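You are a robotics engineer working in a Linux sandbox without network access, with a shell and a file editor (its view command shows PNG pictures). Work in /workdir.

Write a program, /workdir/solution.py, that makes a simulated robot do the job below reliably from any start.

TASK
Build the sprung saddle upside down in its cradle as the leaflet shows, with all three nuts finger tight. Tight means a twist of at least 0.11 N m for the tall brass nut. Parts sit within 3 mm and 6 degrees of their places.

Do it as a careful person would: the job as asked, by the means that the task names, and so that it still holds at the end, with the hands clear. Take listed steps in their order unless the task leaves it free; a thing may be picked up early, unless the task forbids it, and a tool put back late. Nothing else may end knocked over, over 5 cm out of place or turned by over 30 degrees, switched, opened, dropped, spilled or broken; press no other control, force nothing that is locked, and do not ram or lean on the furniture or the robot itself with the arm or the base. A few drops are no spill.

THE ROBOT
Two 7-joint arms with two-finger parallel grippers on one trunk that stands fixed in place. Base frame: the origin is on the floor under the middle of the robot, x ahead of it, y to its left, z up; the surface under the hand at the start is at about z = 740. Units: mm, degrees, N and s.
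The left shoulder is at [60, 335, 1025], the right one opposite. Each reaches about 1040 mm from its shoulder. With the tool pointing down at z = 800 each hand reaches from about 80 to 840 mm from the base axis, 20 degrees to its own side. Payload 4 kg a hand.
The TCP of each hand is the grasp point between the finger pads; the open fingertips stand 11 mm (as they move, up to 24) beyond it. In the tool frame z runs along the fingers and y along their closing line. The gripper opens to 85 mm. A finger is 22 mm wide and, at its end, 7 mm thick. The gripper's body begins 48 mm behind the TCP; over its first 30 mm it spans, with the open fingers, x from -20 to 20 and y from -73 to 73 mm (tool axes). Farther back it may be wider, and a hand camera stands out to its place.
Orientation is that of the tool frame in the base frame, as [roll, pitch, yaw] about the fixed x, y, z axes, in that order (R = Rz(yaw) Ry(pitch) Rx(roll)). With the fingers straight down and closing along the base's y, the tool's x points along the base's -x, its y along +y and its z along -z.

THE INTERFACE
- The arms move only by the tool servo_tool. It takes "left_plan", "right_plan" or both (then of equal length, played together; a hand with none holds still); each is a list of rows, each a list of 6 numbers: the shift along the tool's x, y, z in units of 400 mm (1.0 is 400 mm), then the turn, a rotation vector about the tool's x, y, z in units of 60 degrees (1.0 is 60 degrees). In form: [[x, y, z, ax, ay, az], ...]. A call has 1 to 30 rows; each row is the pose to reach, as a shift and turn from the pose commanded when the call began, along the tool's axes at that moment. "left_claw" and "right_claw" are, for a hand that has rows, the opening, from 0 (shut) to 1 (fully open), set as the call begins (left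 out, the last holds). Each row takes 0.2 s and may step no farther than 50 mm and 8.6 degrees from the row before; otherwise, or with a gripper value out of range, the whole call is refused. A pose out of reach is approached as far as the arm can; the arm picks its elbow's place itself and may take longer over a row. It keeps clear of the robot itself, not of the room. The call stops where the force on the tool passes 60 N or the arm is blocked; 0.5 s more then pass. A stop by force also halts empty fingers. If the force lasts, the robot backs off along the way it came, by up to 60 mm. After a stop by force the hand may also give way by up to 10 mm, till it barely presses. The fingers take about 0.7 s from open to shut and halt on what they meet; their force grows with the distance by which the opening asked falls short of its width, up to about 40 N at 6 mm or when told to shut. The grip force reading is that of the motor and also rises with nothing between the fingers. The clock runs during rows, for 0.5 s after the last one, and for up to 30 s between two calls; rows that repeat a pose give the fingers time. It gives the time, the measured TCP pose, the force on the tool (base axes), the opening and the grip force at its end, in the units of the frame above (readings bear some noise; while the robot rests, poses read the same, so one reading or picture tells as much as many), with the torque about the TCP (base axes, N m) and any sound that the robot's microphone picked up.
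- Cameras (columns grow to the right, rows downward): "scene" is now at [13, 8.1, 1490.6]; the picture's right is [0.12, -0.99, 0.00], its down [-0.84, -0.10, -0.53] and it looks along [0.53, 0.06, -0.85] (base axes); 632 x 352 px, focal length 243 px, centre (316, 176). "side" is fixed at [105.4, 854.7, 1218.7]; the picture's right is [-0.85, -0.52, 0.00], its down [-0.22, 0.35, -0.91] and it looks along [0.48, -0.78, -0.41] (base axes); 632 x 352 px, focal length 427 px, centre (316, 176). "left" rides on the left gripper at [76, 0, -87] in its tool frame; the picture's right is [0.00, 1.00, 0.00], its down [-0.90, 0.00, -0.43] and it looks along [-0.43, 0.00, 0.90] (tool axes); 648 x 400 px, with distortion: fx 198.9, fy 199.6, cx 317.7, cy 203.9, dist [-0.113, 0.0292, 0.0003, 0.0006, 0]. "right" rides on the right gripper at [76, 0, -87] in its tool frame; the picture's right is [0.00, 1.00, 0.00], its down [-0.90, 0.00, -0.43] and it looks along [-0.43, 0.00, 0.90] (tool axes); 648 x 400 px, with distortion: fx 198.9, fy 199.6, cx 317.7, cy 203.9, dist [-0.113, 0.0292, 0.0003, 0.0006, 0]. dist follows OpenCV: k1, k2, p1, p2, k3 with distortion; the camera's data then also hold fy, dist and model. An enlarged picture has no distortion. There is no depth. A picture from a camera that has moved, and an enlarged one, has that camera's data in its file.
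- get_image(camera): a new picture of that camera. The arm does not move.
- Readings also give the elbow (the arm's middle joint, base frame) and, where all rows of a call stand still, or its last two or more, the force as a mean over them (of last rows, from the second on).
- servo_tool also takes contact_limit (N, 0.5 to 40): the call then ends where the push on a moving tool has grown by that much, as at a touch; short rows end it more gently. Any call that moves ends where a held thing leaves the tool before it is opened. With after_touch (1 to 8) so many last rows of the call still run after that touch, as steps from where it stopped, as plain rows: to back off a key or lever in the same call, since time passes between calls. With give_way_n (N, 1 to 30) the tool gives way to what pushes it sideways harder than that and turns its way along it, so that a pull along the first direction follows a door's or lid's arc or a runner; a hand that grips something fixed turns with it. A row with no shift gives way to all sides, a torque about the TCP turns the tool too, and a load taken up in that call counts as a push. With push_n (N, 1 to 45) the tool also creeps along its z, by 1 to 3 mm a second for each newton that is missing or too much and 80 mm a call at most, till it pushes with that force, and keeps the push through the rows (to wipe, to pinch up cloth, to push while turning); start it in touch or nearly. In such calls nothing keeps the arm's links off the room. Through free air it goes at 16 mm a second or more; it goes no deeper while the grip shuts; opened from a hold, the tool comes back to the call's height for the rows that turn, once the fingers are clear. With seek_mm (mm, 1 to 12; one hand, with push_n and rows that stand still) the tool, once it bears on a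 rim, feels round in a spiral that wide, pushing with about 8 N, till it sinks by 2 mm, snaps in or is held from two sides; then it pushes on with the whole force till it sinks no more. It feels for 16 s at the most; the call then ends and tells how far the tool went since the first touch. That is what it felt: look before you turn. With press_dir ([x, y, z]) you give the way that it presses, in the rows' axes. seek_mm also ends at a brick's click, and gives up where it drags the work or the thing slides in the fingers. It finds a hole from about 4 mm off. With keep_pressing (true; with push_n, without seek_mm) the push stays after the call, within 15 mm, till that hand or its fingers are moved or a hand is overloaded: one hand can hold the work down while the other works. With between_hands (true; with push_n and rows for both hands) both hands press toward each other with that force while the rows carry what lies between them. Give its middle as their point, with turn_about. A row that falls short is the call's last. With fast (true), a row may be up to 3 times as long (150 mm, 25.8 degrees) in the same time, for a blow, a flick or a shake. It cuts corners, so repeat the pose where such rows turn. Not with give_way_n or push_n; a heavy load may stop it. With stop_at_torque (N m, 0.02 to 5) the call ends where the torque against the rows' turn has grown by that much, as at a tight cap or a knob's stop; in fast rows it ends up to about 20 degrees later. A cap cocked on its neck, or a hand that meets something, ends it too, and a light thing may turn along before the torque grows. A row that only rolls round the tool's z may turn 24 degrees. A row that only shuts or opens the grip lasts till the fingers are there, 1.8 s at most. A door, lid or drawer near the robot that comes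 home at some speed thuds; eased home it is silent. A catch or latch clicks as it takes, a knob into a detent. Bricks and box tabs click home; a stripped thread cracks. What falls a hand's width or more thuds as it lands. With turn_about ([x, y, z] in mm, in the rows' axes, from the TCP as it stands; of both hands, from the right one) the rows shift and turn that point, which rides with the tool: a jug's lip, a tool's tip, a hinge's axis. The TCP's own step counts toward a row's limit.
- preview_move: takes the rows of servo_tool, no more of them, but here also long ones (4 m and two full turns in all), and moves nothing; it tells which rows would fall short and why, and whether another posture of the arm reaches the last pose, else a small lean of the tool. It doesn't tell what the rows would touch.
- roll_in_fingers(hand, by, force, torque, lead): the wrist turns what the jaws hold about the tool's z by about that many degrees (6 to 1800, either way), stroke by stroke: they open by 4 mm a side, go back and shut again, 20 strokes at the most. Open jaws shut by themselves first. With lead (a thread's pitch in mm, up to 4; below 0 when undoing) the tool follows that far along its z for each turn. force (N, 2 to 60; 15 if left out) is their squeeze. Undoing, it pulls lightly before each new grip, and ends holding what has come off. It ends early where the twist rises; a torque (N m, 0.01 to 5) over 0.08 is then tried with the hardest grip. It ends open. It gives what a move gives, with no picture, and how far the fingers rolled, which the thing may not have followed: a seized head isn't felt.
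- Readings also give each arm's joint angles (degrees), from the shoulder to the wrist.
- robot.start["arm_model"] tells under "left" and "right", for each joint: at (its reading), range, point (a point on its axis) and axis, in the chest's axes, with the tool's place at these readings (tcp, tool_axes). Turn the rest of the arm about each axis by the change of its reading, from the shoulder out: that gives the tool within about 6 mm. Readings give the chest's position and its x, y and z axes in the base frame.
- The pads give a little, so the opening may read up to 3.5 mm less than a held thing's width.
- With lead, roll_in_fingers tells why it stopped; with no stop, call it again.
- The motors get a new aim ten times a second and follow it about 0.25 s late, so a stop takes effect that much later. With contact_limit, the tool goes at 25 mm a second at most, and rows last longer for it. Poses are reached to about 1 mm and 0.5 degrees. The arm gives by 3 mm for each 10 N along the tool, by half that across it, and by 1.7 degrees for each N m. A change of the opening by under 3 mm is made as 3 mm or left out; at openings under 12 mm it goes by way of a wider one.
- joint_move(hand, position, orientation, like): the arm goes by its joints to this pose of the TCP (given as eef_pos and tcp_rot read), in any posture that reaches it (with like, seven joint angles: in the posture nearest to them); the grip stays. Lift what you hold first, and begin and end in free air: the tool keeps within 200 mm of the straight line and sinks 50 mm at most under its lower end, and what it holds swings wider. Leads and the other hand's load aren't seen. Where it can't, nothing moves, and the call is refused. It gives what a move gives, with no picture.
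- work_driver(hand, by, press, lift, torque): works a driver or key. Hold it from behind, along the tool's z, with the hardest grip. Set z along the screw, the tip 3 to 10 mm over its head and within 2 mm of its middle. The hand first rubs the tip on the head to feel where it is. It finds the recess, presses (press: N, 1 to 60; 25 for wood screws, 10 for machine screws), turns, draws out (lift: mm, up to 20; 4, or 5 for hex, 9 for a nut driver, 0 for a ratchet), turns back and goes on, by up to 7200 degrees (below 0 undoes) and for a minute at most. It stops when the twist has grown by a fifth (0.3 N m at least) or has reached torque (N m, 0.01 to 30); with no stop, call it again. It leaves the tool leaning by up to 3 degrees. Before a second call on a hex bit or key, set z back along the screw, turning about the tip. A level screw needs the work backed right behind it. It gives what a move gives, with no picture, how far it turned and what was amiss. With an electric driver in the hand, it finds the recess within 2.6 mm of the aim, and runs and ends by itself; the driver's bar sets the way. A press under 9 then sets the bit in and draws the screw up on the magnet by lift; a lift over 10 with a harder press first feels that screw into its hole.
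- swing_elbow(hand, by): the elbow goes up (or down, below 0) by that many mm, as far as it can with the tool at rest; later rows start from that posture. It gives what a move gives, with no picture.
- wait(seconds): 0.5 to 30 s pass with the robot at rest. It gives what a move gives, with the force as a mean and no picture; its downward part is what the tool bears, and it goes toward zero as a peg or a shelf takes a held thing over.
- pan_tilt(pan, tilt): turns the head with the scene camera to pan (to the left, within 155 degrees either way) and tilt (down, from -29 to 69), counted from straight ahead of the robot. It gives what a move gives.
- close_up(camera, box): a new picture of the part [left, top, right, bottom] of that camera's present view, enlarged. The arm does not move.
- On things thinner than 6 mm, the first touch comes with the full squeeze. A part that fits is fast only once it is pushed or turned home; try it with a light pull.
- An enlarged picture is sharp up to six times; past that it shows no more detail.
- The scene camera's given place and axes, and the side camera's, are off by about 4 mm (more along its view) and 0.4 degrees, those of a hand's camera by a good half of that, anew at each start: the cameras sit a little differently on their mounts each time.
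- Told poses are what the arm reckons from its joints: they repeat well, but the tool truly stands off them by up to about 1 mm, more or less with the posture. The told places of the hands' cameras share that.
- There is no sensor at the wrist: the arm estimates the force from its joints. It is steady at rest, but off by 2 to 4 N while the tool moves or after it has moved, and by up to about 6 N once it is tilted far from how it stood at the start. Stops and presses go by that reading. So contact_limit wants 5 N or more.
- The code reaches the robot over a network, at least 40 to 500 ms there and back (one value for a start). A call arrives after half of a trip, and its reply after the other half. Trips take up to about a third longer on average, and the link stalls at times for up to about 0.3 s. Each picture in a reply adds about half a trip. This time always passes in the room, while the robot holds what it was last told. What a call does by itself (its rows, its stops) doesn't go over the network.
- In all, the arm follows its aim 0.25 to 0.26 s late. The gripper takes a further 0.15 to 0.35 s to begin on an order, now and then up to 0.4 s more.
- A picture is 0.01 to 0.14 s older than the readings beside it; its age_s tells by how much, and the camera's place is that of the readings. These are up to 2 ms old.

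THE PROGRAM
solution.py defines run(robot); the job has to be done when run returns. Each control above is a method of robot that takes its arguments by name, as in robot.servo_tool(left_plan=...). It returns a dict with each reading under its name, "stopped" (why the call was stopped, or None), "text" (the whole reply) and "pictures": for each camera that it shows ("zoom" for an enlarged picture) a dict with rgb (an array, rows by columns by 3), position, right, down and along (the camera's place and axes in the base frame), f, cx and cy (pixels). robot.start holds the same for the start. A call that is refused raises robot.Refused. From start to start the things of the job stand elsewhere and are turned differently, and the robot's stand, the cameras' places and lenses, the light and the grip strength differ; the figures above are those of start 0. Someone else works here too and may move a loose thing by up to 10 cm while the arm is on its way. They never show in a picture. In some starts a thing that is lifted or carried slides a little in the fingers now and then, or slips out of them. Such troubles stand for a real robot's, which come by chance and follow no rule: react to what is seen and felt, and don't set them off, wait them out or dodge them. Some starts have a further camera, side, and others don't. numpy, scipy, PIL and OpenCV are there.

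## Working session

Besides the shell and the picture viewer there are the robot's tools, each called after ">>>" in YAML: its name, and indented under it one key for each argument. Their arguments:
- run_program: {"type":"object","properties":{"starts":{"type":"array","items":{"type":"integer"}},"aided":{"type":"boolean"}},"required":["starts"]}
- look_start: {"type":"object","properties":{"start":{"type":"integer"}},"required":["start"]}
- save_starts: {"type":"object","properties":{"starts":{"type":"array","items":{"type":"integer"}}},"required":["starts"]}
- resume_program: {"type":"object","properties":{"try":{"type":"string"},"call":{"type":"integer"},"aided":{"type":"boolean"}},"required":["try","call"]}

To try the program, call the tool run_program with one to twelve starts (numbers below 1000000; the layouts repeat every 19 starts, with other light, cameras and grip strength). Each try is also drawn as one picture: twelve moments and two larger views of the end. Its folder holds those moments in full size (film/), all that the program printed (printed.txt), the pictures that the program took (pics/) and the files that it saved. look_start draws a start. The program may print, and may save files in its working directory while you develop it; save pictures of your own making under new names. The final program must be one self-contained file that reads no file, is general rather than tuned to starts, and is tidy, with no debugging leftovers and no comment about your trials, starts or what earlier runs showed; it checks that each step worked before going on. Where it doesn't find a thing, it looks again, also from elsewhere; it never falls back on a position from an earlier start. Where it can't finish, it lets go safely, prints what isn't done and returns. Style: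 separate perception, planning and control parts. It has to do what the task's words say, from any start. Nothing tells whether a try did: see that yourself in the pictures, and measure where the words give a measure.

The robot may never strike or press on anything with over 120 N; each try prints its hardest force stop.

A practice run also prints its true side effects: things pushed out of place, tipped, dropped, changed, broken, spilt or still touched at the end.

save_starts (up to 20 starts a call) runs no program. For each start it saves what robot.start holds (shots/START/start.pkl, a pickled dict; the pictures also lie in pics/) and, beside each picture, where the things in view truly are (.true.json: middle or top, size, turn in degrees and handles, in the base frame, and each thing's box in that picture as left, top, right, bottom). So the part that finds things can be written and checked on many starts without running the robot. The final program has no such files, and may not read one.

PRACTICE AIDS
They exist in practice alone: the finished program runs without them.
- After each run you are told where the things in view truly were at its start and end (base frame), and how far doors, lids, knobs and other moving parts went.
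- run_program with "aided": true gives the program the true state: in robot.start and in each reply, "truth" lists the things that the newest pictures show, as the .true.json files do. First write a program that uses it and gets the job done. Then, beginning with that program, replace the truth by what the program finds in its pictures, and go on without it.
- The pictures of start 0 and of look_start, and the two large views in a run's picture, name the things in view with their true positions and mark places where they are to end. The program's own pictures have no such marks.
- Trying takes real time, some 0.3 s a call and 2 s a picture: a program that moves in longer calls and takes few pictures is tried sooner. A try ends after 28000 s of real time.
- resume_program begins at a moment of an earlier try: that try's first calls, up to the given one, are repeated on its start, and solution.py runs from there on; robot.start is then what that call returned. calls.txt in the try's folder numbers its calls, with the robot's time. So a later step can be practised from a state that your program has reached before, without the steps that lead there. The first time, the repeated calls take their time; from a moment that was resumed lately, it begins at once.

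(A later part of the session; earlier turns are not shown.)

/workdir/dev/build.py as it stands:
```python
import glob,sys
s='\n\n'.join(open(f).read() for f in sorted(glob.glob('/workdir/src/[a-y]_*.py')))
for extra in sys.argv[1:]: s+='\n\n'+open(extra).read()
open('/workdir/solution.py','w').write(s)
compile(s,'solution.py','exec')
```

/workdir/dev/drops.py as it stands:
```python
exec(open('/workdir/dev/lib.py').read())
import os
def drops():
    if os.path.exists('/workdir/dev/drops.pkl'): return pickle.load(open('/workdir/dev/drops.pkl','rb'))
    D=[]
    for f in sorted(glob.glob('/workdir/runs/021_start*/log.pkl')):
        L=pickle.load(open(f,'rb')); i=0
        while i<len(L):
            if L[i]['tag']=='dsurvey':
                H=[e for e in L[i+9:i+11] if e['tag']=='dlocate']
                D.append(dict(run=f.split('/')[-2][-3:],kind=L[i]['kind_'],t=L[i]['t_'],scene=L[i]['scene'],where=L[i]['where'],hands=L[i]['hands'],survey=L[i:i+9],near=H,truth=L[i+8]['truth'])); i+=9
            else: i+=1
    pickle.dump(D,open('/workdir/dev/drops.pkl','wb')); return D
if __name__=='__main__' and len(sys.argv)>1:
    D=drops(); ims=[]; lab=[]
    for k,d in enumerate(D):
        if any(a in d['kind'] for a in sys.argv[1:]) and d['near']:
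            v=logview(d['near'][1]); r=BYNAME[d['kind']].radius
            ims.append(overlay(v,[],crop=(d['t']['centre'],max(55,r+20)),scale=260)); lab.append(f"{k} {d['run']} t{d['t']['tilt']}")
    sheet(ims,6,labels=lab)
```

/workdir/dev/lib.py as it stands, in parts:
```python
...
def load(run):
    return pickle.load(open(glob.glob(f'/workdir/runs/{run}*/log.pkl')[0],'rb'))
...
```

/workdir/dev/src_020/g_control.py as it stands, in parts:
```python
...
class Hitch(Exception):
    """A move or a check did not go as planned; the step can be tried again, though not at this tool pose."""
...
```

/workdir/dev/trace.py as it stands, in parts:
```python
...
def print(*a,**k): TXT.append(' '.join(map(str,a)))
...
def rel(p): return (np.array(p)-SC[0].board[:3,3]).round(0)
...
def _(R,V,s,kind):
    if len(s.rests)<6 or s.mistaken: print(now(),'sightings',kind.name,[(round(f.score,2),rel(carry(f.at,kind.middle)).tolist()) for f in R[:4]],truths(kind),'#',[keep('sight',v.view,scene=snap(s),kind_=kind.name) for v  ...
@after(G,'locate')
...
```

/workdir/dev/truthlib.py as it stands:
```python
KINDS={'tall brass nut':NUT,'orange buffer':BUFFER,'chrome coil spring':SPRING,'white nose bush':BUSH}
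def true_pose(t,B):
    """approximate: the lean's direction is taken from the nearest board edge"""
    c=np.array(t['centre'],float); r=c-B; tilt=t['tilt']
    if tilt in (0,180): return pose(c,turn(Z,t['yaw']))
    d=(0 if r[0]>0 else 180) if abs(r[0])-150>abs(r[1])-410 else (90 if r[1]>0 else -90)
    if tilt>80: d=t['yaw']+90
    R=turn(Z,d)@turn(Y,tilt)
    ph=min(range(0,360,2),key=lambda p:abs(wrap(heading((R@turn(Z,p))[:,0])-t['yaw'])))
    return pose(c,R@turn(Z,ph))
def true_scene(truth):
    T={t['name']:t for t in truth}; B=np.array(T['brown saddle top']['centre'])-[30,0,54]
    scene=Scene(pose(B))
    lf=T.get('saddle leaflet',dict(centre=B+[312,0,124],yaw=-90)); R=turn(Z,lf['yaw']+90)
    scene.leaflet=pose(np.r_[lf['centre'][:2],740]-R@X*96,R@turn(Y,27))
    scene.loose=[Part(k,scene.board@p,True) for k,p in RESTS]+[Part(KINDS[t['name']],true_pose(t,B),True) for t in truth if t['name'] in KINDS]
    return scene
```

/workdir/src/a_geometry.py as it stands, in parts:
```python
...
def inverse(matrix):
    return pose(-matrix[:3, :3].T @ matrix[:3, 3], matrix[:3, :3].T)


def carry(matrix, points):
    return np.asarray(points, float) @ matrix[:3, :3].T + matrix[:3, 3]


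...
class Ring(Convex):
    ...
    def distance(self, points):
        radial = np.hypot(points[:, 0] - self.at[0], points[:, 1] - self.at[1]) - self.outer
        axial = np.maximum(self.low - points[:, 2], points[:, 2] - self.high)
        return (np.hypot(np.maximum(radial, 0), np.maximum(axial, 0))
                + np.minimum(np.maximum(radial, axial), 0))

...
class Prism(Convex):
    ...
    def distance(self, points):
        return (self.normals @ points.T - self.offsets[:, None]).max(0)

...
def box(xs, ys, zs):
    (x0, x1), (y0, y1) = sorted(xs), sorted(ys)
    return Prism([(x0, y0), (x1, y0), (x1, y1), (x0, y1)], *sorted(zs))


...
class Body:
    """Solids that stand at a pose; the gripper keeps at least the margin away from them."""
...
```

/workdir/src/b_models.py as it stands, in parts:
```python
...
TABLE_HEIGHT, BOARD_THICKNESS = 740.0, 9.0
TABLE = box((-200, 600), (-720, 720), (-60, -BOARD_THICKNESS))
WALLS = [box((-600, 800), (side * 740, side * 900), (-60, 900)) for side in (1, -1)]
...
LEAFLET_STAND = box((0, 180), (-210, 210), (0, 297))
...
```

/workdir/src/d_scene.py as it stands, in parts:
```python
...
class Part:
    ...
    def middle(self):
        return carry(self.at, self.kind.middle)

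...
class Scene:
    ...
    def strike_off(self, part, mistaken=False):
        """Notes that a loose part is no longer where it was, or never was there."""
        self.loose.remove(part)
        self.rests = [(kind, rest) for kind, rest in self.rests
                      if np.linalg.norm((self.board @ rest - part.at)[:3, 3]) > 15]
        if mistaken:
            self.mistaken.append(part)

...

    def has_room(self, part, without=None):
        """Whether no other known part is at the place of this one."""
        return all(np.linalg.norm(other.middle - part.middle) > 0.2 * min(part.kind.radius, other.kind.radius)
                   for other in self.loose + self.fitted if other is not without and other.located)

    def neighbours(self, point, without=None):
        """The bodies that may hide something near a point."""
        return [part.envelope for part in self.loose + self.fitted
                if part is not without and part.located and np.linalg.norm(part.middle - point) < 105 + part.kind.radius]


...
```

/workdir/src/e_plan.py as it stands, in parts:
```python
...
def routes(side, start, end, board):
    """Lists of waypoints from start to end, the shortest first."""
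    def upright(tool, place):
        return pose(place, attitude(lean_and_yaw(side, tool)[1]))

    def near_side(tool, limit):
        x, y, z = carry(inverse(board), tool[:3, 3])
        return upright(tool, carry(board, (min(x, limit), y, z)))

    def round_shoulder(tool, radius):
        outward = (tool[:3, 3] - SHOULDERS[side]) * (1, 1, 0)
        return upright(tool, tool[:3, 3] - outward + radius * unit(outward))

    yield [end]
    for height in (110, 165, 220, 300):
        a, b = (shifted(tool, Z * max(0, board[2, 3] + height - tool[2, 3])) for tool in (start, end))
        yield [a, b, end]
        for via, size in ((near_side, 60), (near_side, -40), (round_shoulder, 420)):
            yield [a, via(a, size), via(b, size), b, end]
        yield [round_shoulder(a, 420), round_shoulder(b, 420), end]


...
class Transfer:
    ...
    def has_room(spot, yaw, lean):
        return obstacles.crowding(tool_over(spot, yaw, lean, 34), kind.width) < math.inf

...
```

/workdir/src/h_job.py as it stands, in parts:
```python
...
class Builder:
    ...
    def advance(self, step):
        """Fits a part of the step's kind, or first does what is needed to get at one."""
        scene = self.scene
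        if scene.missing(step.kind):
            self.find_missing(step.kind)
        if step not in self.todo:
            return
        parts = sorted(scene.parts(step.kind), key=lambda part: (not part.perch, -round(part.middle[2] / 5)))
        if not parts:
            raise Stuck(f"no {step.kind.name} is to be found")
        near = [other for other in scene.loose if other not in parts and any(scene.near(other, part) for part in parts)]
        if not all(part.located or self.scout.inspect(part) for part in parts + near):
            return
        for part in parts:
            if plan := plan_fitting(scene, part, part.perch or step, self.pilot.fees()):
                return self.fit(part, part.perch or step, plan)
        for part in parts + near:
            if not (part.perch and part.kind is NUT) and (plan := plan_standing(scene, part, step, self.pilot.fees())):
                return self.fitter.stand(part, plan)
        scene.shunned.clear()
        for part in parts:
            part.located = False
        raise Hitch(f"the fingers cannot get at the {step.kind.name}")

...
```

```bash
cd /workdir; cat dev/lib.py dev/t19.py dev/t21.py; python3 - <<'E'
import pickle
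d=pickle.load(open('/workdir/dev/drops.pkl','rb'))
print(len(d)); print(d[0] if not isinstance(d,dict) else list(d)[:3])
E
```

```text
import glob,pickle,sys,time
for _f in sorted(glob.glob('/workdir/src/[a-y]_*.py')): exec(compile(open(_f).read(),_f,'exec'))
np.set_printoptions(precision=2,suppress=True,linewidth=160)
def overlay(view, bodies, step=1.0, crop=None, scale=1, others=(), gamma=0.8):
    im=np.ascontiguousarray((255*(view.rgb[:,:,::-1]/255.)**gamma).astype(np.uint8)); o=np.zeros(2)
    if crop is not None:
        P,r=crop; c=view.pixels(np.array(P,float)); r=r/view.mm_per_pixel(np.array(P,float))
        scale=scale/(2*r); o=c-r
        M=np.array([[scale,0,-o[0]*scale],[0,scale,-o[1]*scale]]); n=int(round(2*r*scale))
        im=cv2.warpAffine(im,M,(n,n),flags=cv2.INTER_CUBIC)
    elif scale!=1: im=cv2.warpAffine(im,np.array([[scale,0,0],[0,scale,0.]]),(int(im.shape[1]*scale),int(im.shape[0]*scale)),flags=cv2.INTER_CUBIC)
    for k,b in enumerate(bodies):
        _,px,_=view.outline(b,step,others)
        for p in (px-o)*scale: cv2.circle(im,(int(p[0]*16),int(p[1]*16)),10,[(255,0,255),(255,255,0),(0,255,0)][k%3],-1,cv2.LINE_AA,4)
    return im
def sheet(ims,cols,out='/workdir/dev/m1.png',labels=None):
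    h=max(i.shape[0] for i in ims); w=max(i.shape[1] for i in ims); rows=(len(ims)+cols-1)//cols
    M=np.zeros((rows*h,cols*w,3),np.uint8)
    for k,i in enumerate(ims):
        M[k//cols*h:k//cols*h+i.shape[0],k%cols*w:k%cols*w+i.shape[1]]=i
        if labels: cv2.putText(M,str(labels[k]),(k%cols*w+3,k//cols*h+14),0,0.45,(0,255,255),1)
    cv2.imwrite(out,M)
def show(T): return np.round(T[:3,3],2), np.round(turn_vector(T[:3,:3]),2)
def plane(view, O, U, V, ur, vr, s=4., grid=10, gamma=.7):
    us=np.arange(ur[0],ur[1],1/s); vs=np.arange(vr[0],vr[1],1/s)
    uu,vv=np.meshgrid(us,vs)
    P=np.array(O,float)+uu[...,None]*np.array(U,float)+vv[...,None]*np.array(V,float)
    px=view.pixels(P).astype(np.float32)
    im=cv2.remap((255*(view.rgb[:,:,::-1]/255.)**gamma).astype(np.uint8),px,None,cv2.INTER_CUBIC)
    if grid:
        o=im.copy()
        for u in range(int(np.ceil(ur[0]/grid))*grid,int(ur[1]),grid):
            x=int((u-ur[0])*s); cv2.line(o,(x,0),(x,o.shape[0]),(0,255,255),1)
        for v in range(int(np.ceil(vr[0]/grid))*grid,int(vr[1]),grid):
            y=int((v-vr[0])*s); cv2.line(o,(0,y),(o.shape[1],y),(0,255,255),1)
        im=cv2.addWeighted(im,.8,o,.2,0)
        for u in range(int(np.ceil(ur[0]/grid/2))*grid*2,int(ur[1]),grid*2): cv2.putText(im,str(u),(int((u-ur[0])*s),10),0,.35,(0,0,255))
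        for v in range(int(np.ceil(vr[0]/grid/2))*grid*2,int(vr[1]),grid*2): cv2.putText(im,str(v),(0,int((v-vr[0])*s)),0,.35,(0,0,255))
    return im
def fit_dims(views, make, p0, sig, reaches=(3,3,2,2,1,1,.7,.7,.5,.5), step=0.7, others=()):
    """make(params dict)->list of Body. Fits params by moving edge samples (nearest neighbour correspondence)."""
    keys=[k for k in sig]; p=dict(p0)
    from scipy.spatial import cKDTree
    for reach in reaches:
        A=[];b=[];W=[]
        for v in views:
            for bi,body in enumerate(make(p)):
                pts,off,sl,w=edge_equations(v,body,step,reach,others)
                if not len(pts): continue
                def allpts(B):
                    e=carry(inverse(B.at),v.eye); ed=[x for s in B.solids for x in s.edges(e,step)]
                    return carry(B.at,np.vstack([x[0] for x in ed]))
                base=allpts(body); idx=cKDTree(base).query(pts)[1]; J=[]
                for k in keys:
                    for h in (1e-4,-1e-4):
                        q=dict(p); q[k]+=h; n=allpts(make(q)[bi])
                        if len(n)==len(base): break
                    J.append(((n-base)[idx]*sl).sum(1)/h if len(n)==len(base) else np.zeros(len(idx)))
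                A.append(np.array(J).T); b.append(off); W.append(w)
        A=np.vstack(A); b=np.concatenate(b); W=np.concatenate(W)
        S=np.diag([1/sig[k]**2 for k in keys]); d=np.array([p[k]-p0[k] for k in keys])
        x=np.linalg.solve(A.T@(A*W[:,None])/.09+S,A.T@(b*W)/.09-S@d)
        for k,dx in zip(keys,x): p[k]+=dx
    print('score',np.sqrt(W).mean(),{k:round(float(p[k]),2) for k in keys})
    return p
def logs(pattern='00[67]_start*'):
    for f in sorted(glob.glob(f'/workdir/runs/{pattern}/log.pkl')):
        D=pickle.load(open(f,'rb')); D['name']=f.split('/')[-2]; yield D
CIT=pose((75.75,0,-86.5),turn(Y,-25.47)@turn(Z,90))
def handview(e,mount=None):
    v=View(e['pic'],e['tool'],CIT@(pose() if mount is None else mount),[Body(fingers(e['opening']+.5),e['tool'])]); return v
def headview(e,mount=None): return View(e['pic'],told_pose(e['pic']),pose() if mount is None else mount)
exec(open('/workdir/dev/truthlib.py').read())
def layout(s):
    import json
    seen={}
    for f in glob.glob(f'/workdir/shots/{s}/pics/*.true.json'):
        for t in json.load(open(f))['things']: seen[(t['name'],tuple(t['centre']))]=t
    return list(seen.values())
def unjpg(p): return dict(p,rgb=cv2.imdecode(p['rgb'],1)) if p['rgb'].ndim<3 else p
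def logview(e): return View(unjpg(e['pic']),e['carrier'],e['mount'],[Body(fingers(e['opening']+.5),e['carrier'])] if 'opening' in e else [])
BYNAME={k.name:k for k in (SEAT,CAP,BUFFER,BUSH,SPRING,NUT,FRAME,BRACKET)}
def logsheet(run,tags=None,cols=4,scale=.5,sel=slice(None),out='/workdir/dev/m1.png'):
    L=[e for e in pickle.load(open(f'/workdir/runs/{run}/log.pkl','rb')) if tags is None or e['tag'] in tags][sel]; ims=[]
    for e in L:
        v=logview(e); b=[Body(BYNAME[e['kind']].solids,e['at'])] if 'kind' in e else [Body([s for k in e['studs'] for s in stud_end(*STUD_TIPS[k])],e['at'])] if 'studs' in e else []
        ims.append(overlay(v,b,step=5*v.mm_per_pixel(b[0].at[:3,3])/scale if b else 1,scale=scale))
    sheet(ims,cols,out,labels=[e['tag'] for e in L])

def load(run):
    return pickle.load(open(glob.glob(f'/workdir/runs/{run}*/log.pkl')[0],'rb'))
def unsnap(d):
    s=Scene(d['board']); s.leaflet=d['leaflet']; s.loose=[Part(BYNAME[k],at,l) for k,at,l in d['loose']]; s.fitted=[Part(BYNAME[k],at,True) for k,at in d['fitted']]; return s
def pics(run,idx,cols=3,scale=.66,marks=True,out='/workdir/dev/m1.png'):
    L=load(run); ims=[]
    for i in idx:
        e=L[i]; v=logview(e); b=[Body(BYNAME[e['kind']].solids,e['at'])] if 'kind' in e else [Body([s for k in e['studs'] for s in stud_end(*STUD_TIPS[k])],e['at'])] if 'studs' in e else []
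        ims.append(overlay(v,b if marks else [],step=7*v.mm_per_pixel(b[0].at[:3,3])/scale if b else 1,scale=scale))
    sheet(ims,cols,out,labels=[f"{i} {L[i]['tag']} {L[i]['t']}" for i in idx])
argv=__import__('sys').argv; __name__='x'
exec(open('/workdir/dev/drops.py').read())
D=drops(); R={**pickle.load(open('/workdir/dev/res_seat.pkl','rb')),**pickle.load(open('/workdir/dev/res_frame.pkl','rb'))}
for k,d in enumerate(D):
    if k not in R or argv[1:] and not any(a==str(k) or a in d['kind'] for a in argv[1:]): continue
    kind=BYNAME[d['kind']]; sc=unsnap(d['scene']); p=Part(kind,R[k],True); sc.loose.append(p)
    sc.loose=[q for q in sc.loose if q is p or q.kind.two_ended or q.located and not (kind is BRACKET and q.kind is FRAME)]
    if not kind.keyed and p.tilt in (0,180) or p.tilt<1 or p.tilt>179: p.at=shifted(p.at,-Z*grounds(sc,p)[2].gaps(kind,p.at,np.zeros((1,3)))[0])
    for q in sc.loose: q.located=True
    step=[s for s in STEPS if s.kind is kind][0]; line=f"{k} {kind.name[-7:]} t{p.tilt:.0f} {carry(inverse(sc.board),p.middle).round()}"
    for f in (plan_fitting,plan_standing):
        t=time.time(); pl=f(sc,p,step,dict(left=0,right=0))
        line+=f" | {time.time()-t:.0f}s "+(f"{pl.side} g{kind.grips.index(pl.grip)} c{pl.cost:.1f} lean {angle(pl.pick[:3,2],-Z):.0f}/{angle(pl.put[:3,2],-Z):.0f} -> t{angle((pl.put@inverse(pl.pick)@p.at)[:3,2],Z):.0f} drop {pl.drop} out {way_out(pl.pick,pl.grip.width,carry(inverse(pl.pick)@p.at,kind.rim[::3]),Obstacles(sc,p))[:2]}" if pl else 'None')
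        if pl: break
    print(line,flush=True)
# chain of plans from random rests on the board
argv=__import__('sys').argv; __name__='x'
exec(open('/workdir/dev/drops.py').read())
D=drops(); rng=np.random.default_rng(int(argv[1]))
for name,rest in [(a.split(':')[0],int(a.split(':')[1])) for a in argv[2:]]:
    kind=[k for n,k in BYNAME.items() if n.endswith(name)][0]
    for rep in range(4):
        d=D[rng.integers(len(D))]; sc=unsnap(d['scene']); step=[s for s in STEPS if s.kind is kind][-1]; i=STEPS.index(step)
        sc.fitted=[Part(s.kind,sc.board@s.place,True) for s in STEPS[:i]]
        sc.loose=[q for q in sc.loose if (q.kind.two_ended or q.located) and any(s.kind is q.kind for s in STEPS[i+1:])]
        g=grounds(sc); R=turn(Z,rng.uniform(0,360))@turn(kind.rests[rest])
        while True:
            at=centred(kind,carry(sc.board,(rng.uniform(-170,170),rng.uniform(-430,430),30)),R); at=shifted(at,-Z*g[0].gaps(kind,at,np.zeros((1,3)))[0])
            if g[2].gaps(kind,at,grid(3,3)).min()>-.5 and all(np.linalg.norm(q.middle-carry(at,kind.middle))>45 for q in sc.loose): break
        p=Part(kind,at,True); sc.loose.append(p); line=f"{name} t{p.tilt:.0f} {carry(inverse(sc.board),p.middle).round()}"
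        for stage in range(4):
            t=time.time(); pl=plan_fitting(sc,p,step,dict(left=0,right=0))
            if pl: line+=f" | fit {pl.side[0]} c{pl.cost:.1f}"; break
            pl=plan_standing(sc,p,step,dict(left=0,right=0))
            if not pl: line+=' | NONE'; break
            p.at=pl.put@inverse(pl.pick)@p.at; tilt=p.tilt
            line+=f" | {time.time()-t:.0f}s {pl.side[0]} g{kind.grips.index(pl.grip)} c{pl.cost:.1f} {angle(pl.pick[:3,2],-Z):.0f}/{angle(pl.put[:3,2],-Z):.0f} t{tilt:.0f} d{pl.drop}"
            R=p.at[:3,:3]
            if kind.two_ended and R[2,2]<0: R=R@turn(X,180)
            if release(kind,R)[0]: R=swing(R@turn(kind.rests[0])[2],Z)@R
            elif kind.keyed: R=min((swing(R@turn(r)[2],Z) for r in kind.rests),key=lambda Q:-np.trace(Q))@R
            else: R=swing(R[:,2],-Z if tilt>150 else unit(R[:,2]*(1,1,0)))@R
            at=centred(kind,p.middle,R); p.at=shifted(at,-Z*g[0].gaps(kind,at,np.zeros((1,3)))[0])
        print(line,flush=True)
        if 'fit' not in line and kind.topple>70:
            ob=Obstacles(sc,p); g0=kind.grips[0]
            print('  loose',[(q.kind.name[-4:],carry(inverse(sc.board),q.middle)[:2].round().tolist()) for q in sc.loose],'spots',[carry(inverse(sc.board),s[1])[:2].round().tolist() for s in free_spots(sc,p,step)[:20]])
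            for side in SHOULDERS:
              for pitch in (126,-126):
                T=[fr@grasp(g0,pitch,g0.bites[-1],s) for fr,_,_ in grip_frames(p,g0,False) for s in (10,-10)]
                print('  ',side,pitch,'reach',sum(max(strain(side,t),strain(side,backed(t,55)))<1e9 for t in T),'clear',sum(ob.crowding(t,46)<1e9 for t in T),'both',sum(ob.crowding(t,46)+max(strain(side,t),strain(side,backed(t,55)))<1e9 for t in T))
              print('   puts',[sum(ob.crowding(t,46)+strain(side,t)+strain(side,shifted(t,50*Z))<1e9 for _,pt in sp for yaw in range(0,360,30) for t in [pose(pt+33*Z,attitude(yaw,54))]) for sp in (free_spots(sc,p,step)[:20],free_spots(sc,p,step))])
45
{'run': '100', 'kind': 'rail frame', 't': {'name': 'black rail frame', 'centre': [424.0, 94.0, 773.0], 'size': [199.0, 133.0, 42.0], 'yaw': -50.0, 'tilt': 8, 'foot_top_z': [739.0, 806.0]}, 'scene': {'board': array([[ 9.99999464e-01,  1.64993134e-04,  1.02223167e-03,
         4.25048059e+02],
       [-1.64864177e-04,  9.99999978e-01, -1.26234967e-04,
        -5.46943451e+01],
       [-1.02225247e-03,  1.26066370e-04,  9.99999470e-01,
         7.49560561e+02],
       [ 0.00000000e+00,  0.00000000e+00,  0.00000000e+00,
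         1.00000000e+00]]), 'leaflet': array([[ 8.88921109e-01, -6.12208976e-02,  4.53950728e-01,
         6.67649859e+02],
       [ 5.45552200e-02,  9.98124239e-01,  2.77800527e-02,
        -8.55947690e+01],
       [-4.54799945e-01,  7.11065287e-05,  8.90593625e-01,
         7.40743385e+02],
       [ 0.00000000e+00,  0.00000000e+00,  0.00000000e+00,
         1.00000000e+00]]), 'loose': [('reflector bracket', array([[ 9.99999481e-01,  1.64999823e-04,  1.00560767e-03,
         4.04782958e+02],
       [-1.64866334e-04,  9.99999978e-01, -1.32825931e-04,
         3.29811745e+02],
       [-1.00562957e-03,  1.32660071e-04,  9.99999486e-01,
         7.61638188e+02],
       [ 0.00000000e+00,  0.00000000e+00,  0.00000000e+00,
         1.00000000e+00]]), True), ('nut', array([[   1.        ,    0.        ,    0.        ,  447.14172383],
       [   0.        ,    1.        ,    0.        , -433.72617185],
       [   0.        ,    0.        ,    1.        ,  755.06700741],
       [   0.        ,    0.        ,    0.        ,    1.        ]]), False), ('nut', array([[ 9.65266969e-01, -2.61265532e-01,  1.25047383e-06,
         2.88061354e+02],
       [ 2.61265532e-01,  9.65266969e-01,  8.39033948e-07,
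        -1.65968562e+02],
       [-1.42625173e-06, -4.83186046e-07,  1.00000000e+00,
         7.54848896e+02],
       [ 0.00000000e+00,  0.00000000e+00,  0.00000000e+00,
         1.00000000e+00]]), True), ('nut', array([[ 9.84936260e-01, -1.72917796e-01,  2.77360158e-06,
         4.02025196e+02],
       [ 1.72917796e-01,  9.84936260e-01,  3.09886373e-07,
        -4.98137274e+02],
       [-2.78540564e-06,  1.74386748e-07,  1.00000000e+00,
         7.45786011e+02],
       [ 0.00000000e+00,  0.00000000e+00,  0.00000000e+00,
         1.00000000e+00]]), True)], 'fitted': [('spring seat', array([[ 9.99999464e-01,  1.64993134e-04,  1.02223167e-03,
         5.10079714e+02],
       [-1.64864177e-04,  9.99999978e-01, -1.26234967e-04,
        -1.32713861e+02],
       [-1.02225247e-03,  1.26066370e-04,  9.99999470e-01,
         7.93063813e+02],
       [ 0.00000000e+00,  0.00000000e+00,  0.00000000e+00,
         1.00000000e+00]])), ('spring seat', array([[ 9.99999464e-01,  1.64993134e-04,  1.02223167e-03,
         4.00079773e+02],
       [-1.64864177e-04,  9.99999978e-01, -1.26234967e-04,
        -1.32695726e+02],
       [-1.02225247e-03,  1.26066370e-04,  9.99999470e-01,
         7.93176261e+02],
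       [ 0.00000000e+00,  0.00000000e+00,  0.00000000e+00,
         1.00000000e+00]])), ('buffer', array([[ 9.99999464e-01,  1.64993134e-04,  1.02223167e-03,
         5.10102203e+02],
       [-1.64864177e-04,  9.99999978e-01, -1.26234967e-04,
        -1.32716638e+02],
       [-1.02225247e-03,  1.26066370e-04,  9.99999470e-01,
         8.15063802e+02],
       [ 0.00000000e+00,  0.00000000e+00,  0.00000000e+00,
         1.00000000e+00]])), ('buffer', array([[ 9.99999464e-01,  1.64993134e-04,  1.02223167e-03,
         4.00102262e+02],
       [-1.64864177e-04,  9.99999978e-01, -1.26234967e-04,
        -1.32698503e+02],
       [-1.02225247e-03,  1.26066370e-04,  9.99999470e-01,
         8.15176249e+02],
       [ 0.00000000e+00,  0.00000000e+00,  0.00000000e+00,
         1.00000000e+00]])), ('coil spring', array([[ 9.99999464e-01,  1.64993134e-04,  1.02223167e-03,
         5.10103225e+02],
       [-1.64864177e-04,  9.99999978e-01, -1.26234967e-04,
        -1.32716764e+02],
       [-1.02225247e-03,  1.26066370e-04,  9.99999470e-01,
< truncated lines 224-1467 >
...3e-06,
         2.88061354e+02],
       [ 2.61265532e-01,  9.65266969e-01,  8.39033948e-07,
        -1.65968562e+02],
       [-1.42625173e-06, -4.83186046e-07,  1.00000000e+00,
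         7.54848896e+02],
       [ 0.00000000e+00,  0.00000000e+00,  0.00000000e+00,
         1.00000000e+00]]), True), ('nut', array([[ 9.84936260e-01, -1.72917796e-01,  2.77360158e-06,
         4.02025196e+02],
       [ 1.72917796e-01,  9.84936260e-01,  3.09886373e-07,
        -4.98137274e+02],
       [-2.78540564e-06,  1.74386748e-07,  1.00000000e+00,
         7.45786011e+02],
       [ 0.00000000e+00,  0.00000000e+00,  0.00000000e+00,
         1.00000000e+00]]), True)], 'fitted': [('spring seat', array([[ 9.99999464e-01,  1.64993134e-04,  1.02223167e-03,
         5.10079714e+02],
       [-1.64864177e-04,  9.99999978e-01, -1.26234967e-04,
        -1.32713861e+02],
       [-1.02225247e-03,  1.26066370e-04,  9.99999470e-01,
         7.93063813e+02],
       [ 0.00000000e+00,  0.00000000e+00,  0.00000000e+00,
         1.00000000e+00]])), ('spring seat', array([[ 9.99999464e-01,  1.64993134e-04,  1.02223167e-03,
         4.00079773e+02],
       [-1.64864177e-04,  9.99999978e-01, -1.26234967e-04,
        -1.32695726e+02],
       [-1.02225247e-03,  1.26066370e-04,  9.99999470e-01,
         7.93176261e+02],
       [ 0.00000000e+00,  0.00000000e+00,  0.00000000e+00,
         1.00000000e+00]])), ('buffer', array([[ 9.99999464e-01,  1.64993134e-04,  1.02223167e-03,
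         5.10102203e+02],
       [-1.64864177e-04,  9.99999978e-01, -1.26234967e-04,
        -1.32716638e+02],
       [-1.02225247e-03,  1.26066370e-04,  9.99999470e-01,
         8.15063802e+02],
       [ 0.00000000e+00,  0.00000000e+00,  0.00000000e+00,
         1.00000000e+00]])), ('buffer', array([[ 9.99999464e-01,  1.64993134e-04,  1.02223167e-03,
         4.00102262e+02],
       [-1.64864177e-04,  9.99999978e-01, -1.26234967e-04,
        -1.32698503e+02],
       [-1.02225247e-03,  1.26066370e-04,  9.99999470e-01,
         8.15176249e+02],
       [ 0.00000000e+00,  0.00000000e+00,  0.00000000e+00,
         1.00000000e+00]])), ('coil spring', array([[ 9.99999464e-01,  1.64993134e-04,  1.02223167e-03,
         5.10103225e+02],
       [-1.64864177e-04,  9.99999978e-01, -1.26234967e-04,
        -1.32716764e+02],
       [-1.02225247e-03,  1.26066370e-04,  9.99999470e-01,
         8.16063801e+02],
       [ 0.00000000e+00,  0.00000000e+00,  0.00000000e+00,
         1.00000000e+00]])), ('coil spring', array([[ 9.99999464e-01,  1.64993134e-04,  1.02223167e-03,
         4.00103284e+02],
       [-1.64864177e-04,  9.99999978e-01, -1.26234967e-04,
        -1.32698629e+02],
       [-1.02225247e-03,  1.26066370e-04,  9.99999470e-01,
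         8.16176249e+02],
       [ 0.00000000e+00,  0.00000000e+00,  0.00000000e+00,
         1.00000000e+00]])), ('spring cap', array([[ 9.99999464e-01,  1.64993134e-04,  1.02223167e-03,
         5.10125919e+02],
       [-1.64864177e-04,  9.99999978e-01, -1.26234967e-04,
        -1.32719567e+02],
       [-1.02225247e-03,  1.26066370e-04,  9.99999470e-01,
         8.38263789e+02],
       [ 0.00000000e+00,  0.00000000e+00,  0.00000000e+00,
         1.00000000e+00]])), ('spring cap', array([[ 9.99999464e-01,  1.64993134e-04,  1.02223167e-03,
         4.00125978e+02],
       [-1.64864177e-04,  9.99999978e-01, -1.26234967e-04,
        -1.32701431e+02],
       [-1.02225247e-03,  1.26066370e-04,  9.99999470e-01,
         8.38376237e+02],
       [ 0.00000000e+00,  0.00000000e+00,  0.00000000e+00,
         1.00000000e+00]])), ('nose bush', array([[ 9.99999464e-01,  1.64993134e-04,  1.02223167e-03,
         4.55115938e+02],
       [-1.64864177e-04,  9.99999978e-01, -1.26234967e-04,
         4.32943194e+01],
       [-1.02225247e-03,  1.26066370e-04,  9.99999470e-01,
         8.00142221e+02],
       [ 0.00000000e+00,  0.00000000e+00,  0.00000000e+00,
         1.00000000e+00]]))]}, 'kind_': 'rail frame', 't_': {'name': 'black rail frame', 'centre': [424.0, 94.0, 773.0], 'size': [199.0, 133.0, 42.0], 'yaw': -50.0, 'tilt': 8, 'foot_top_z': [739.0, 806.0]}, 'where': array([443.7,  25.4, 878.6])}, {'tag': 'dlocate', 't': ' 481.9', 'pic': {'rgb': array([255, 216, 255, ..., 159, 255, 217], shape=(129445,), dtype=uint8), 'f': 316.9, 'cx': np.float64(472.5), 'cy': np.float64(324.3)}, 'carrier': array([[ 8.95710396e-01,  4.44631773e-01,  2.33934315e-03,
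         4.33400000e+02],
       [ 4.44634502e-01, -8.95711750e-01, -7.87277934e-04,
        -3.69000000e+01],
       [ 1.74532837e-03,  1.74532571e-03, -9.99996954e-01,
         9.90000000e+02],
       [ 0.00000000e+00,  0.00000000e+00,  0.00000000e+00,
         1.00000000e+00]]), 'mount': array([[ 4.34875322e-04, -9.02914114e-01, -4.29820793e-01,
         7.68786553e+01],
       [ 9.99998849e-01,  1.01736531e-03, -1.12539618e-03,
         2.10129812e+00],
       [ 1.45342086e-03, -4.29819809e-01,  9.02913517e-01,
        -8.84047130e+01],
       [ 0.00000000e+00,  0.00000000e+00,  0.00000000e+00,
         1.00000000e+00]]), 'opening': 49.7, 'truth': [{'name': 'black spring seat', 'centre': [399.0, -133.0, 793.0], 'size': [46.0, 46.0, 8.0], 'yaw': -105.0, 'tilt': 0, 'foot_top_z': [789.0, 797.0]}, {'name': 'orange buffer', 'centre': [400.0, -133.0, 815.0], 'size': [23.0, 23.0, 36.0], 'yaw': 44.0, 'tilt': 0, 'foot_top_z': [797.0, 833.0]}, {'name': 'chrome coil spring', 'centre': [510.0, -133.0, 816.0], 'size': [42.0, 42.0, 46.0], 'yaw': -21.0, 'tilt': 0, 'foot_top_z': [793.0, 839.0]}, {'name': 'silver spring cap', 'centre': [400.0, -132.0, 838.0], 'size': [46.0, 46.0, 7.0], 'yaw': -60.0, 'tilt': 0, 'foot_top_z': [835.0, 842.0]}, {'name': 'black spring seat', 'centre': [510.0, -133.0, 793.0], 'size': [46.0, 46.0, 8.0], 'yaw': -105.0, 'tilt': 0, 'foot_top_z': [789.0, 797.0]}, {'name': 'orange buffer', 'centre': [510.0, -133.0, 815.0], 'size': [23.0, 23.0, 36.0], 'yaw': 16.0, 'tilt': 0, 'foot_top_z': [797.0, 833.0]}, {'name': 'chrome coil spring', 'centre': [400.0, -133.0, 816.0], 'size': [42.0, 42.0, 46.0], 'yaw': 73.0, 'tilt': 0, 'foot_top_z': [793.0, 839.0]}, {'name': 'silver spring cap', 'centre': [510.0, -132.0, 838.0], 'size': [46.0, 46.0, 7.0], 'yaw': -75.0, 'tilt': 0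, 'foot_top_z': [835.0, 842.0]}, {'name': 'white nose bush', 'centre': [456.0, 43.0, 800.0], 'size': [22.0, 22.0, 22.0], 'yaw': -11.0, 'tilt': 0, 'foot_top_z': [789.0, 811.0]}, {'name': 'black rail frame', 'centre': [424.0, 94.0, 773.0], 'size': [199.0, 133.0, 42.0], 'yaw': -50.0, 'tilt': 8, 'foot_top_z': [739.0, 806.0]}, {'name': 'red reflector bracket', 'centre': [405.0, 330.0, 778.0], 'size': [24.0, 133.0, 34.0], 'yaw': -90.0, 'tilt': 0, 'foot_top_z': [761.0, 795.0]}, {'name': 'tall brass nut', 'centre': [402.0, -498.0, 745.0], 'size': [14.0, 16.0, 11.0], 'yaw': 10.0, 'tilt': 0, 'foot_top_z': [740.0, 751.0]}, {'name': 'tall brass nut', 'centre': [288.0, -166.0, 754.0], 'size': [14.0, 16.0, 11.0], 'yaw': -165.0, 'tilt': 0, 'foot_top_z': [749.0, 760.0]}, {'name': 'tall brass nut', 'centre': [446.0, -433.0, 754.0], 'size': [14.0, 16.0, 11.0], 'yaw': -128.0, 'tilt': 0, 'foot_top_z': [749.0, 760.0]}, {'name': 'brown saddle top', 'centre': [455.0, -55.0, 803.0], 'size': [260.0, 205.0, 109.0], 'yaw': -90.0, 'tilt': 0, 'foot_top_z': [749.0, 858.0]}, {'name': 'saddle job board', 'centre': [425.0, -55.0, 768.0], 'size': [820.0, 300.0, 56.0], 'yaw': -90.0, 'tilt': 0, 'foot_top_z': [740.0, 796.0]}], 'scene': {'board': array([[ 9.99999464e-01,  1.64993134e-04,  1.02223167e-03,
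         4.25048059e+02],
       [-1.64864177e-04,  9.99999978e-01, -1.26234967e-04,
        -5.46943451e+01],
       [-1.02225247e-03,  1.26066370e-04,  9.99999470e-01,
         7.49560561e+02],
       [ 0.00000000e+00,  0.00000000e+00,  0.00000000e+00,
         1.00000000e+00]]), 'leaflet': array([[ 8.88921109e-01, -6.12208976e-02,  4.53950728e-01,
         6.67649859e+02],
       [ 5.45552200e-02,  9.98124239e-01,  2.77800527e-02,
        -8.55947690e+01],
       [-4.54799945e-01,  7.11065287e-05,  8.90593625e-01,
         7.40743385e+02],
       [ 0.00000000e+00,  0.00000000e+00,  0.00000000e+00,
         1.00000000e+00]]), 'loose': [('reflector bracket', array([[ 9.99999481e-01,  1.64999823e-04,  1.00560767e-03,
         4.04782958e+02],
       [-1.64866334e-04,  9.99999978e-01, -1.32825931e-04,
         3.29811745e+02],
       [-1.00562957e-03,  1.32660071e-04,  9.99999486e-01,
         7.61638188e+02],
       [ 0.00000000e+00,  0.00000000e+00,  0.00000000e+00,
         1.00000000e+00]]), True), ('nut', array([[   1.        ,    0.        ,    0.        ,  447.14172383],
       [   0.        ,    1.        ,    0.        , -433.72617185],
       [   0.        ,    0.        ,    1.        ,  755.06700741],
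       [   0.        ,    0.        ,    0.        ,    1.        ]]), False), ('nut', array([[ 9.65266969e-01, -2.61265532e-01,  1.25047383e-06,
         2.88061354e+02],
       [ 2.61265532e-01,  9.65266969e-01,  8.39033948e-07,
        -1.65968562e+02],
       [-1.42625173e-06, -4.83186046e-07,  1.00000000e+00,
         7.54848896e+02],
       [ 0.00000000e+00,  0.00000000e+00,  0.00000000e+00,
         1.00000000e+00]]), True), ('nut', array([[ 9.84936260e-01, -1.72917796e-01,  2.77360158e-06,
         4.02025196e+02],
       [ 1.72917796e-01,  9.84936260e-01,  3.09886373e-07,
        -4.98137274e+02],
       [-2.78540564e-06,  1.74386748e-07,  1.00000000e+00,
         7.45786011e+02],
       [ 0.00000000e+00,  0.00000000e+00,  0.00000000e+00,
         1.00000000e+00]]), True)], 'fitted': [('spring seat', array([[ 9.99999464e-01,  1.64993134e-04,  1.02223167e-03,
         5.10079714e+02],
       [-1.64864177e-04,  9.99999978e-01, -1.26234967e-04,
        -1.32713861e+02],
       [-1.02225247e-03,  1.26066370e-04,  9.99999470e-01,
         7.93063813e+02],
       [ 0.00000000e+00,  0.00000000e+00,  0.00000000e+00,
         1.00000000e+00]])), ('spring seat', array([[ 9.99999464e-01,  1.64993134e-04,  1.02223167e-03,
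         4.00079773e+02],
       [-1.64864177e-04,  9.99999978e-01, -1.26234967e-04,
        -1.32695726e+02],
       [-1.02225247e-03,  1.26066370e-04,  9.99999470e-01,
         7.93176261e+02],
       [ 0.00000000e+00,  0.00000000e+00,  0.00000000e+00,
         1.00000000e+00]])), ('buffer', array([[ 9.99999464e-01,  1.64993134e-04,  1.02223167e-03,
         5.10102203e+02],
       [-1.64864177e-04,  9.99999978e-01, -1.26234967e-04,
        -1.32716638e+02],
       [-1.02225247e-03,  1.26066370e-04,  9.99999470e-01,
         8.15063802e+02],
       [ 0.00000000e+00,  0.00000000e+00,  0.00000000e+00,
         1.00000000e+00]])), ('buffer', array([[ 9.99999464e-01,  1.64993134e-04,  1.02223167e-03,
         4.00102262e+02],
       [-1.64864177e-04,  9.99999978e-01, -1.26234967e-04,
        -1.32698503e+02],
       [-1.02225247e-03,  1.26066370e-04,  9.99999470e-01,
         8.15176249e+02],
       [ 0.00000000e+00,  0.00000000e+00,  0.00000000e+00,
         1.00000000e+00]])), ('coil spring', array([[ 9.99999464e-01,  1.64993134e-04,  1.02223167e-03,
         5.10103225e+02],
       [-1.64864177e-04,  9.99999978e-01, -1.26234967e-04,
        -1.32716764e+02],
       [-1.02225247e-03,  1.26066370e-04,  9.99999470e-01,
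         8.16063801e+02],
       [ 0.00000000e+00,  0.00000000e+00,  0.00000000e+00,
         1.00000000e+00]])), ('coil spring', array([[ 9.99999464e-01,  1.64993134e-04,  1.02223167e-03,
         4.00103284e+02],
       [-1.64864177e-04,  9.99999978e-01, -1.26234967e-04,
        -1.32698629e+02],
       [-1.02225247e-03,  1.26066370e-04,  9.99999470e-01,
         8.16176249e+02],
       [ 0.00000000e+00,  0.00000000e+00,  0.00000000e+00,
         1.00000000e+00]])), ('spring cap', array([[ 9.99999464e-01,  1.64993134e-04,  1.02223167e-03,
         5.10125919e+02],
       [-1.64864177e-04,  9.99999978e-01, -1.26234967e-04,
        -1.32719567e+02],
       [-1.02225247e-03,  1.26066370e-04,  9.99999470e-01,
         8.38263789e+02],
       [ 0.00000000e+00,  0.00000000e+00,  0.00000000e+00,
         1.00000000e+00]])), ('spring cap', array([[ 9.99999464e-01,  1.64993134e-04,  1.02223167e-03,
         4.00125978e+02],
       [-1.64864177e-04,  9.99999978e-01, -1.26234967e-04,
        -1.32701431e+02],
       [-1.02225247e-03,  1.26066370e-04,  9.99999470e-01,
         8.38376237e+02],
       [ 0.00000000e+00,  0.00000000e+00,  0.00000000e+00,
         1.00000000e+00]])), ('nose bush', array([[ 9.99999464e-01,  1.64993134e-04,  1.02223167e-03,
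         4.55115938e+02],
       [-1.64864177e-04,  9.99999978e-01, -1.26234967e-04,
         4.32943194e+01],
       [-1.02225247e-03,  1.26066370e-04,  9.99999470e-01,
         8.00142221e+02],
       [ 0.00000000e+00,  0.00000000e+00,  0.00000000e+00,
         1.00000000e+00]]))]}, 'kind_': 'rail frame', 't_': {'name': 'black rail frame', 'centre': [424.0, 94.0, 773.0], 'size': [199.0, 133.0, 42.0], 'yaw': -50.0, 'tilt': 8, 'foot_top_z': [739.0, 806.0]}, 'where': array([443.7,  25.4, 878.6])}], 'truth': [{'name': 'black spring seat', 'centre': [399.0, -133.0, 793.0], 'size': [46.0, 46.0, 8.0], 'yaw': -105.0, 'tilt': 0, 'foot_top_z': [789.0, 797.0]}, {'name': 'orange buffer', 'centre': [400.0, -133.0, 815.0], 'size': [23.0, 23.0, 36.0], 'yaw': 44.0, 'tilt': 0, 'foot_top_z': [797.0, 833.0]}, {'name': 'chrome coil spring', 'centre': [510.0, -133.0, 816.0], 'size': [42.0, 42.0, 46.0], 'yaw': -21.0, 'tilt': 0, 'foot_top_z': [793.0, 839.0]}, {'name': 'silver spring cap', 'centre': [400.0, -132.0, 838.0], 'size': [46.0, 46.0, 7.0], 'yaw': -60.0, 'tilt': 0, 'foot_top_z': [835.0, 842.0]}, {'name': 'black spring seat', 'centre': [510.0, -133.0, 793.0], 'size': [46.0, 46.0, 8.0], 'yaw': -105.0, 'tilt': 0, 'foot_top_z': [789.0, 797.0]}, {'name': 'orange buffer', 'centre': [510.0, -133.0, 815.0], 'size': [23.0, 23.0, 36.0], 'yaw': 16.0, 'tilt': 0, 'foot_top_z': [797.0, 833.0]}, {'name': 'chrome coil spring', 'centre': [400.0, -133.0, 816.0], 'size': [42.0, 42.0, 46.0], 'yaw': 73.0, 'tilt': 0, 'foot_top_z': [793.0, 839.0]}, {'name': 'silver spring cap', 'centre': [510.0, -132.0, 838.0], 'size': [46.0, 46.0, 7.0], 'yaw': -75.0, 'tilt': 0, 'foot_top_z': [835.0, 842.0]}, {'name': 'white nose bush', 'centre': [456.0, 43.0, 800.0], 'size': [22.0, 22.0, 22.0], 'yaw': -11.0, 'tilt': 0, 'foot_top_z':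 [789.0, 811.0]}, {'name': 'black rail frame', 'centre': [424.0, 94.0, 773.0], 'size': [199.0, 133.0, 42.0], 'yaw': -50.0, 'tilt': 8, 'foot_top_z': [739.0, 806.0]}, {'name': 'red reflector bracket', 'centre': [405.0, 330.0, 778.0], 'size': [24.0, 133.0, 34.0], 'yaw': -90.0, 'tilt': 0, 'foot_top_z': [761.0, 795.0]}, {'name': 'tall brass nut', 'centre': [402.0, -498.0, 745.0], 'size': [14.0, 16.0, 11.0], 'yaw': 10.0, 'tilt': 0, 'foot_top_z': [740.0, 751.0]}, {'name': 'tall brass nut', 'centre': [288.0, -166.0, 754.0], 'size': [14.0, 16.0, 11.0], 'yaw': -165.0, 'tilt': 0, 'foot_top_z': [749.0, 760.0]}, {'name': 'tall brass nut', 'centre': [446.0, -433.0, 754.0], 'size': [14.0, 16.0, 11.0], 'yaw': -128.0, 'tilt': 0, 'foot_top_z': [749.0, 760.0]}]}
```

```bash
cd /workdir; python3 - <<'E'
import re
p='src/d_scene.py'; s=open(p).read()
old=s[s.index('    def has_room(self'):s.index('    def neighbours(self')]
new='''    def has_room(self, part, without=None):
        """Whether the middle of a part lies outside the leaflet's stand and every other located part."""
        bodies = [other.envelope for other in self.loose + self.fitted if other is not without and other.located]
        bodies.append(Body([LEAFLET_STAND], self.leaflet))
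        return all(body.distance(part.middle[None])[0] > 0 for body in bodies)

'''
s=s.replace(old,new); open(p,'w').write(s)
p='src/h_job.py'; s=open(p).read()
s=s.replace('''        for part in parts:
            part.located = False
        raise Hitch(f"the fingers cannot''','''        for part in parts:
            scene.strike_off(part, mistaken=True)
        raise Hitch(f"the fingers cannot''')
open(p,'w').write(s)
p='src/b_models.py'; s=open(p).read()
s=s.replace("TABLE = box((-200, 600), (-720, 720), (-60, -BOARD_THICKNESS))","TABLE = box((-200, 600), (-700, 700), (-60, -BOARD_THICKNESS))")
open(p,'w').write(s)
p='src/e_plan.py'; s=open(p).read()
s=s.replace("for height in (110, 165, 220, 300):","for height in (75, 110, 165, 220, 300):")
open(p,'w').write(s)
p='dev/trace.py'; s=open(p).read()
s=s.replace("[(round(f.score,2),rel(carry","[(round(float(f.score),2),rel(carry")
open(p,'w').write(s)
E
grep -n "strike_off" src/*.py; cd dev; python3 - <<'E'
argv=[]; __name__='x'
exec(open('/workdir/dev/drops.py').read())
for k,d in enumerate(drops()):
    b=d['scene']['board']; c=np.array(d['t']['centre']); 
    print(k,d['kind'][-6:],'from',carry(inverse(b),d['where']).round().astype(int).tolist(),'to',carry(inverse(b),c).round().astype(int).tolist(),'t',d['t']['tilt'],end=' || ' if k%2==0 else '\n')
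E
```

```text
src/d_scene.py:42:    def strike_off(self, part, mistaken=False):
src/h_job.py:132:            scene.strike_off(part, mistaken=True)
src/h_job.py:249:        self.scene.strike_off(part, mistaken=not closed)
src/h_job.py:318:            self.scene.strike_off(part)
src/h_job.py:419:            scene.strike_off(part, mistaken=True)
src/h_job.py:462:            scene.strike_off(part)
0  frame from [19, 80, 129] to [-1, 149, 23] t 8 || 1 racket from [-8, 274, 122] to [-13, 300, 11] t 90
2 nut from [22, -378, 27] to [-38, -383, 4] t 0 || 3 racket from [22, 2, 150] to [17, 21, 51] t 90
4 nut from [60, -85, 147] to [-95, -144, 5] t 0 || 5 nut from [-48, -155, 165] to [-48, -167, 5] t 0
6 g seat from [43, -135, 131] to [36, -178, 10] t 16 || 7 g seat from [-44, -179, 120] to [-50, -207, 4] t 0
8 ng cap from [44, -155, 118] to [51, -200, 10] t 28 || 9 ng cap from [-54, -107, 141] to [-13, -150, 17] t 50
10  frame from [30, 26, 136] to [29, 36, 47] t 11 || 11 racket from [1, 190, 130] to [-4, 200, 12] t 90
12 ng cap from [56, -107, 141] to [55, -100, 42] t 0 || 13 g seat from [53, -97, 142] to [50, -104, 50] t 0
14 ng cap from [-46, -114, 141] to [-48, -126, 19] t 68 || 15 g seat from [-2, -141, 132] to [34, -163, 18] t 47
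16 racket from [10, 106, 139] to [15, 170, 16] t 0 || 17  frame from [30, 25, 135] to [33, 50, 46] t 11
18 racket from [8, 128, 138] to [11, 174, 17] t 0 || 19  frame from [29, 25, 137] to [38, 77, 38] t 27
20 racket from [20, 24, 149] to [-80, 10, 5] t 112 || 21 nut from [61, -84, 147] to [33, -87, 44] t 0
22  frame from [18, 80, 130] to [6, 130, 25] t 4 || 23 racket from [2, 190, 130] to [-3, 218, 11] t 90
24 nut from [-54, -187, 126] to [-101, -221, 4] t 0 || 25  frame from [16, 98, 126] to [-5, 162, 26] t 40
26 racket from [30, -60, 157] to [25, -68, 52] t 90 || 27 nut from [60, -72, 165] to [24, -154, 8] t 91
28 ng cap from [49, -99, 141] to [41, -183, 15] t 148 || 29 ng cap from [11, -181, 108] to [55, -234, 9] t 26
30 racket from [-4, 232, 126] to [9, 287, 12] t 90 || 31  frame from [19, 80, 129] to [2, 139, 26] t 4
32 ng cap from [48, -117, 133] to [39, -175, 9] t 24 || 33 g seat from [50, -98, 142] to [51, -160, 25] t 42
34 ng cap from [-28, -136, 128] to [-5, -167, 5] t 5 || 35 g seat from [-54, -107, 142] to [-58, -139, 4] t 180
36 racket from [-2, 211, 128] to [-20, 260, 12] t 90 || 37  frame from [31, 25, 136] to [15, 94, 28] t 0
38 g seat from [37, -172, 120] to [30, -210, 15] t 0 || 39 g seat from [-50, -137, 132] to [-46, -170, 3] t 0
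40 ng cap from [45, -136, 126] to [42, -178, 8] t 26 || 41 ng cap from [-12, -156, 132] to [20, -168, 8] t 24
42  frame from [0, 172, 118] to [-17, 220, 12] t 14 || 43 racket from [12, 107, 139] to [5, 158, 24] t 8
44 racket from [30, -60, 158] to [30, -78, 82] t 180 || 
```

```bash
cd /workdir/dev; python3 build.py trace.py
```

```text
(no output)
```

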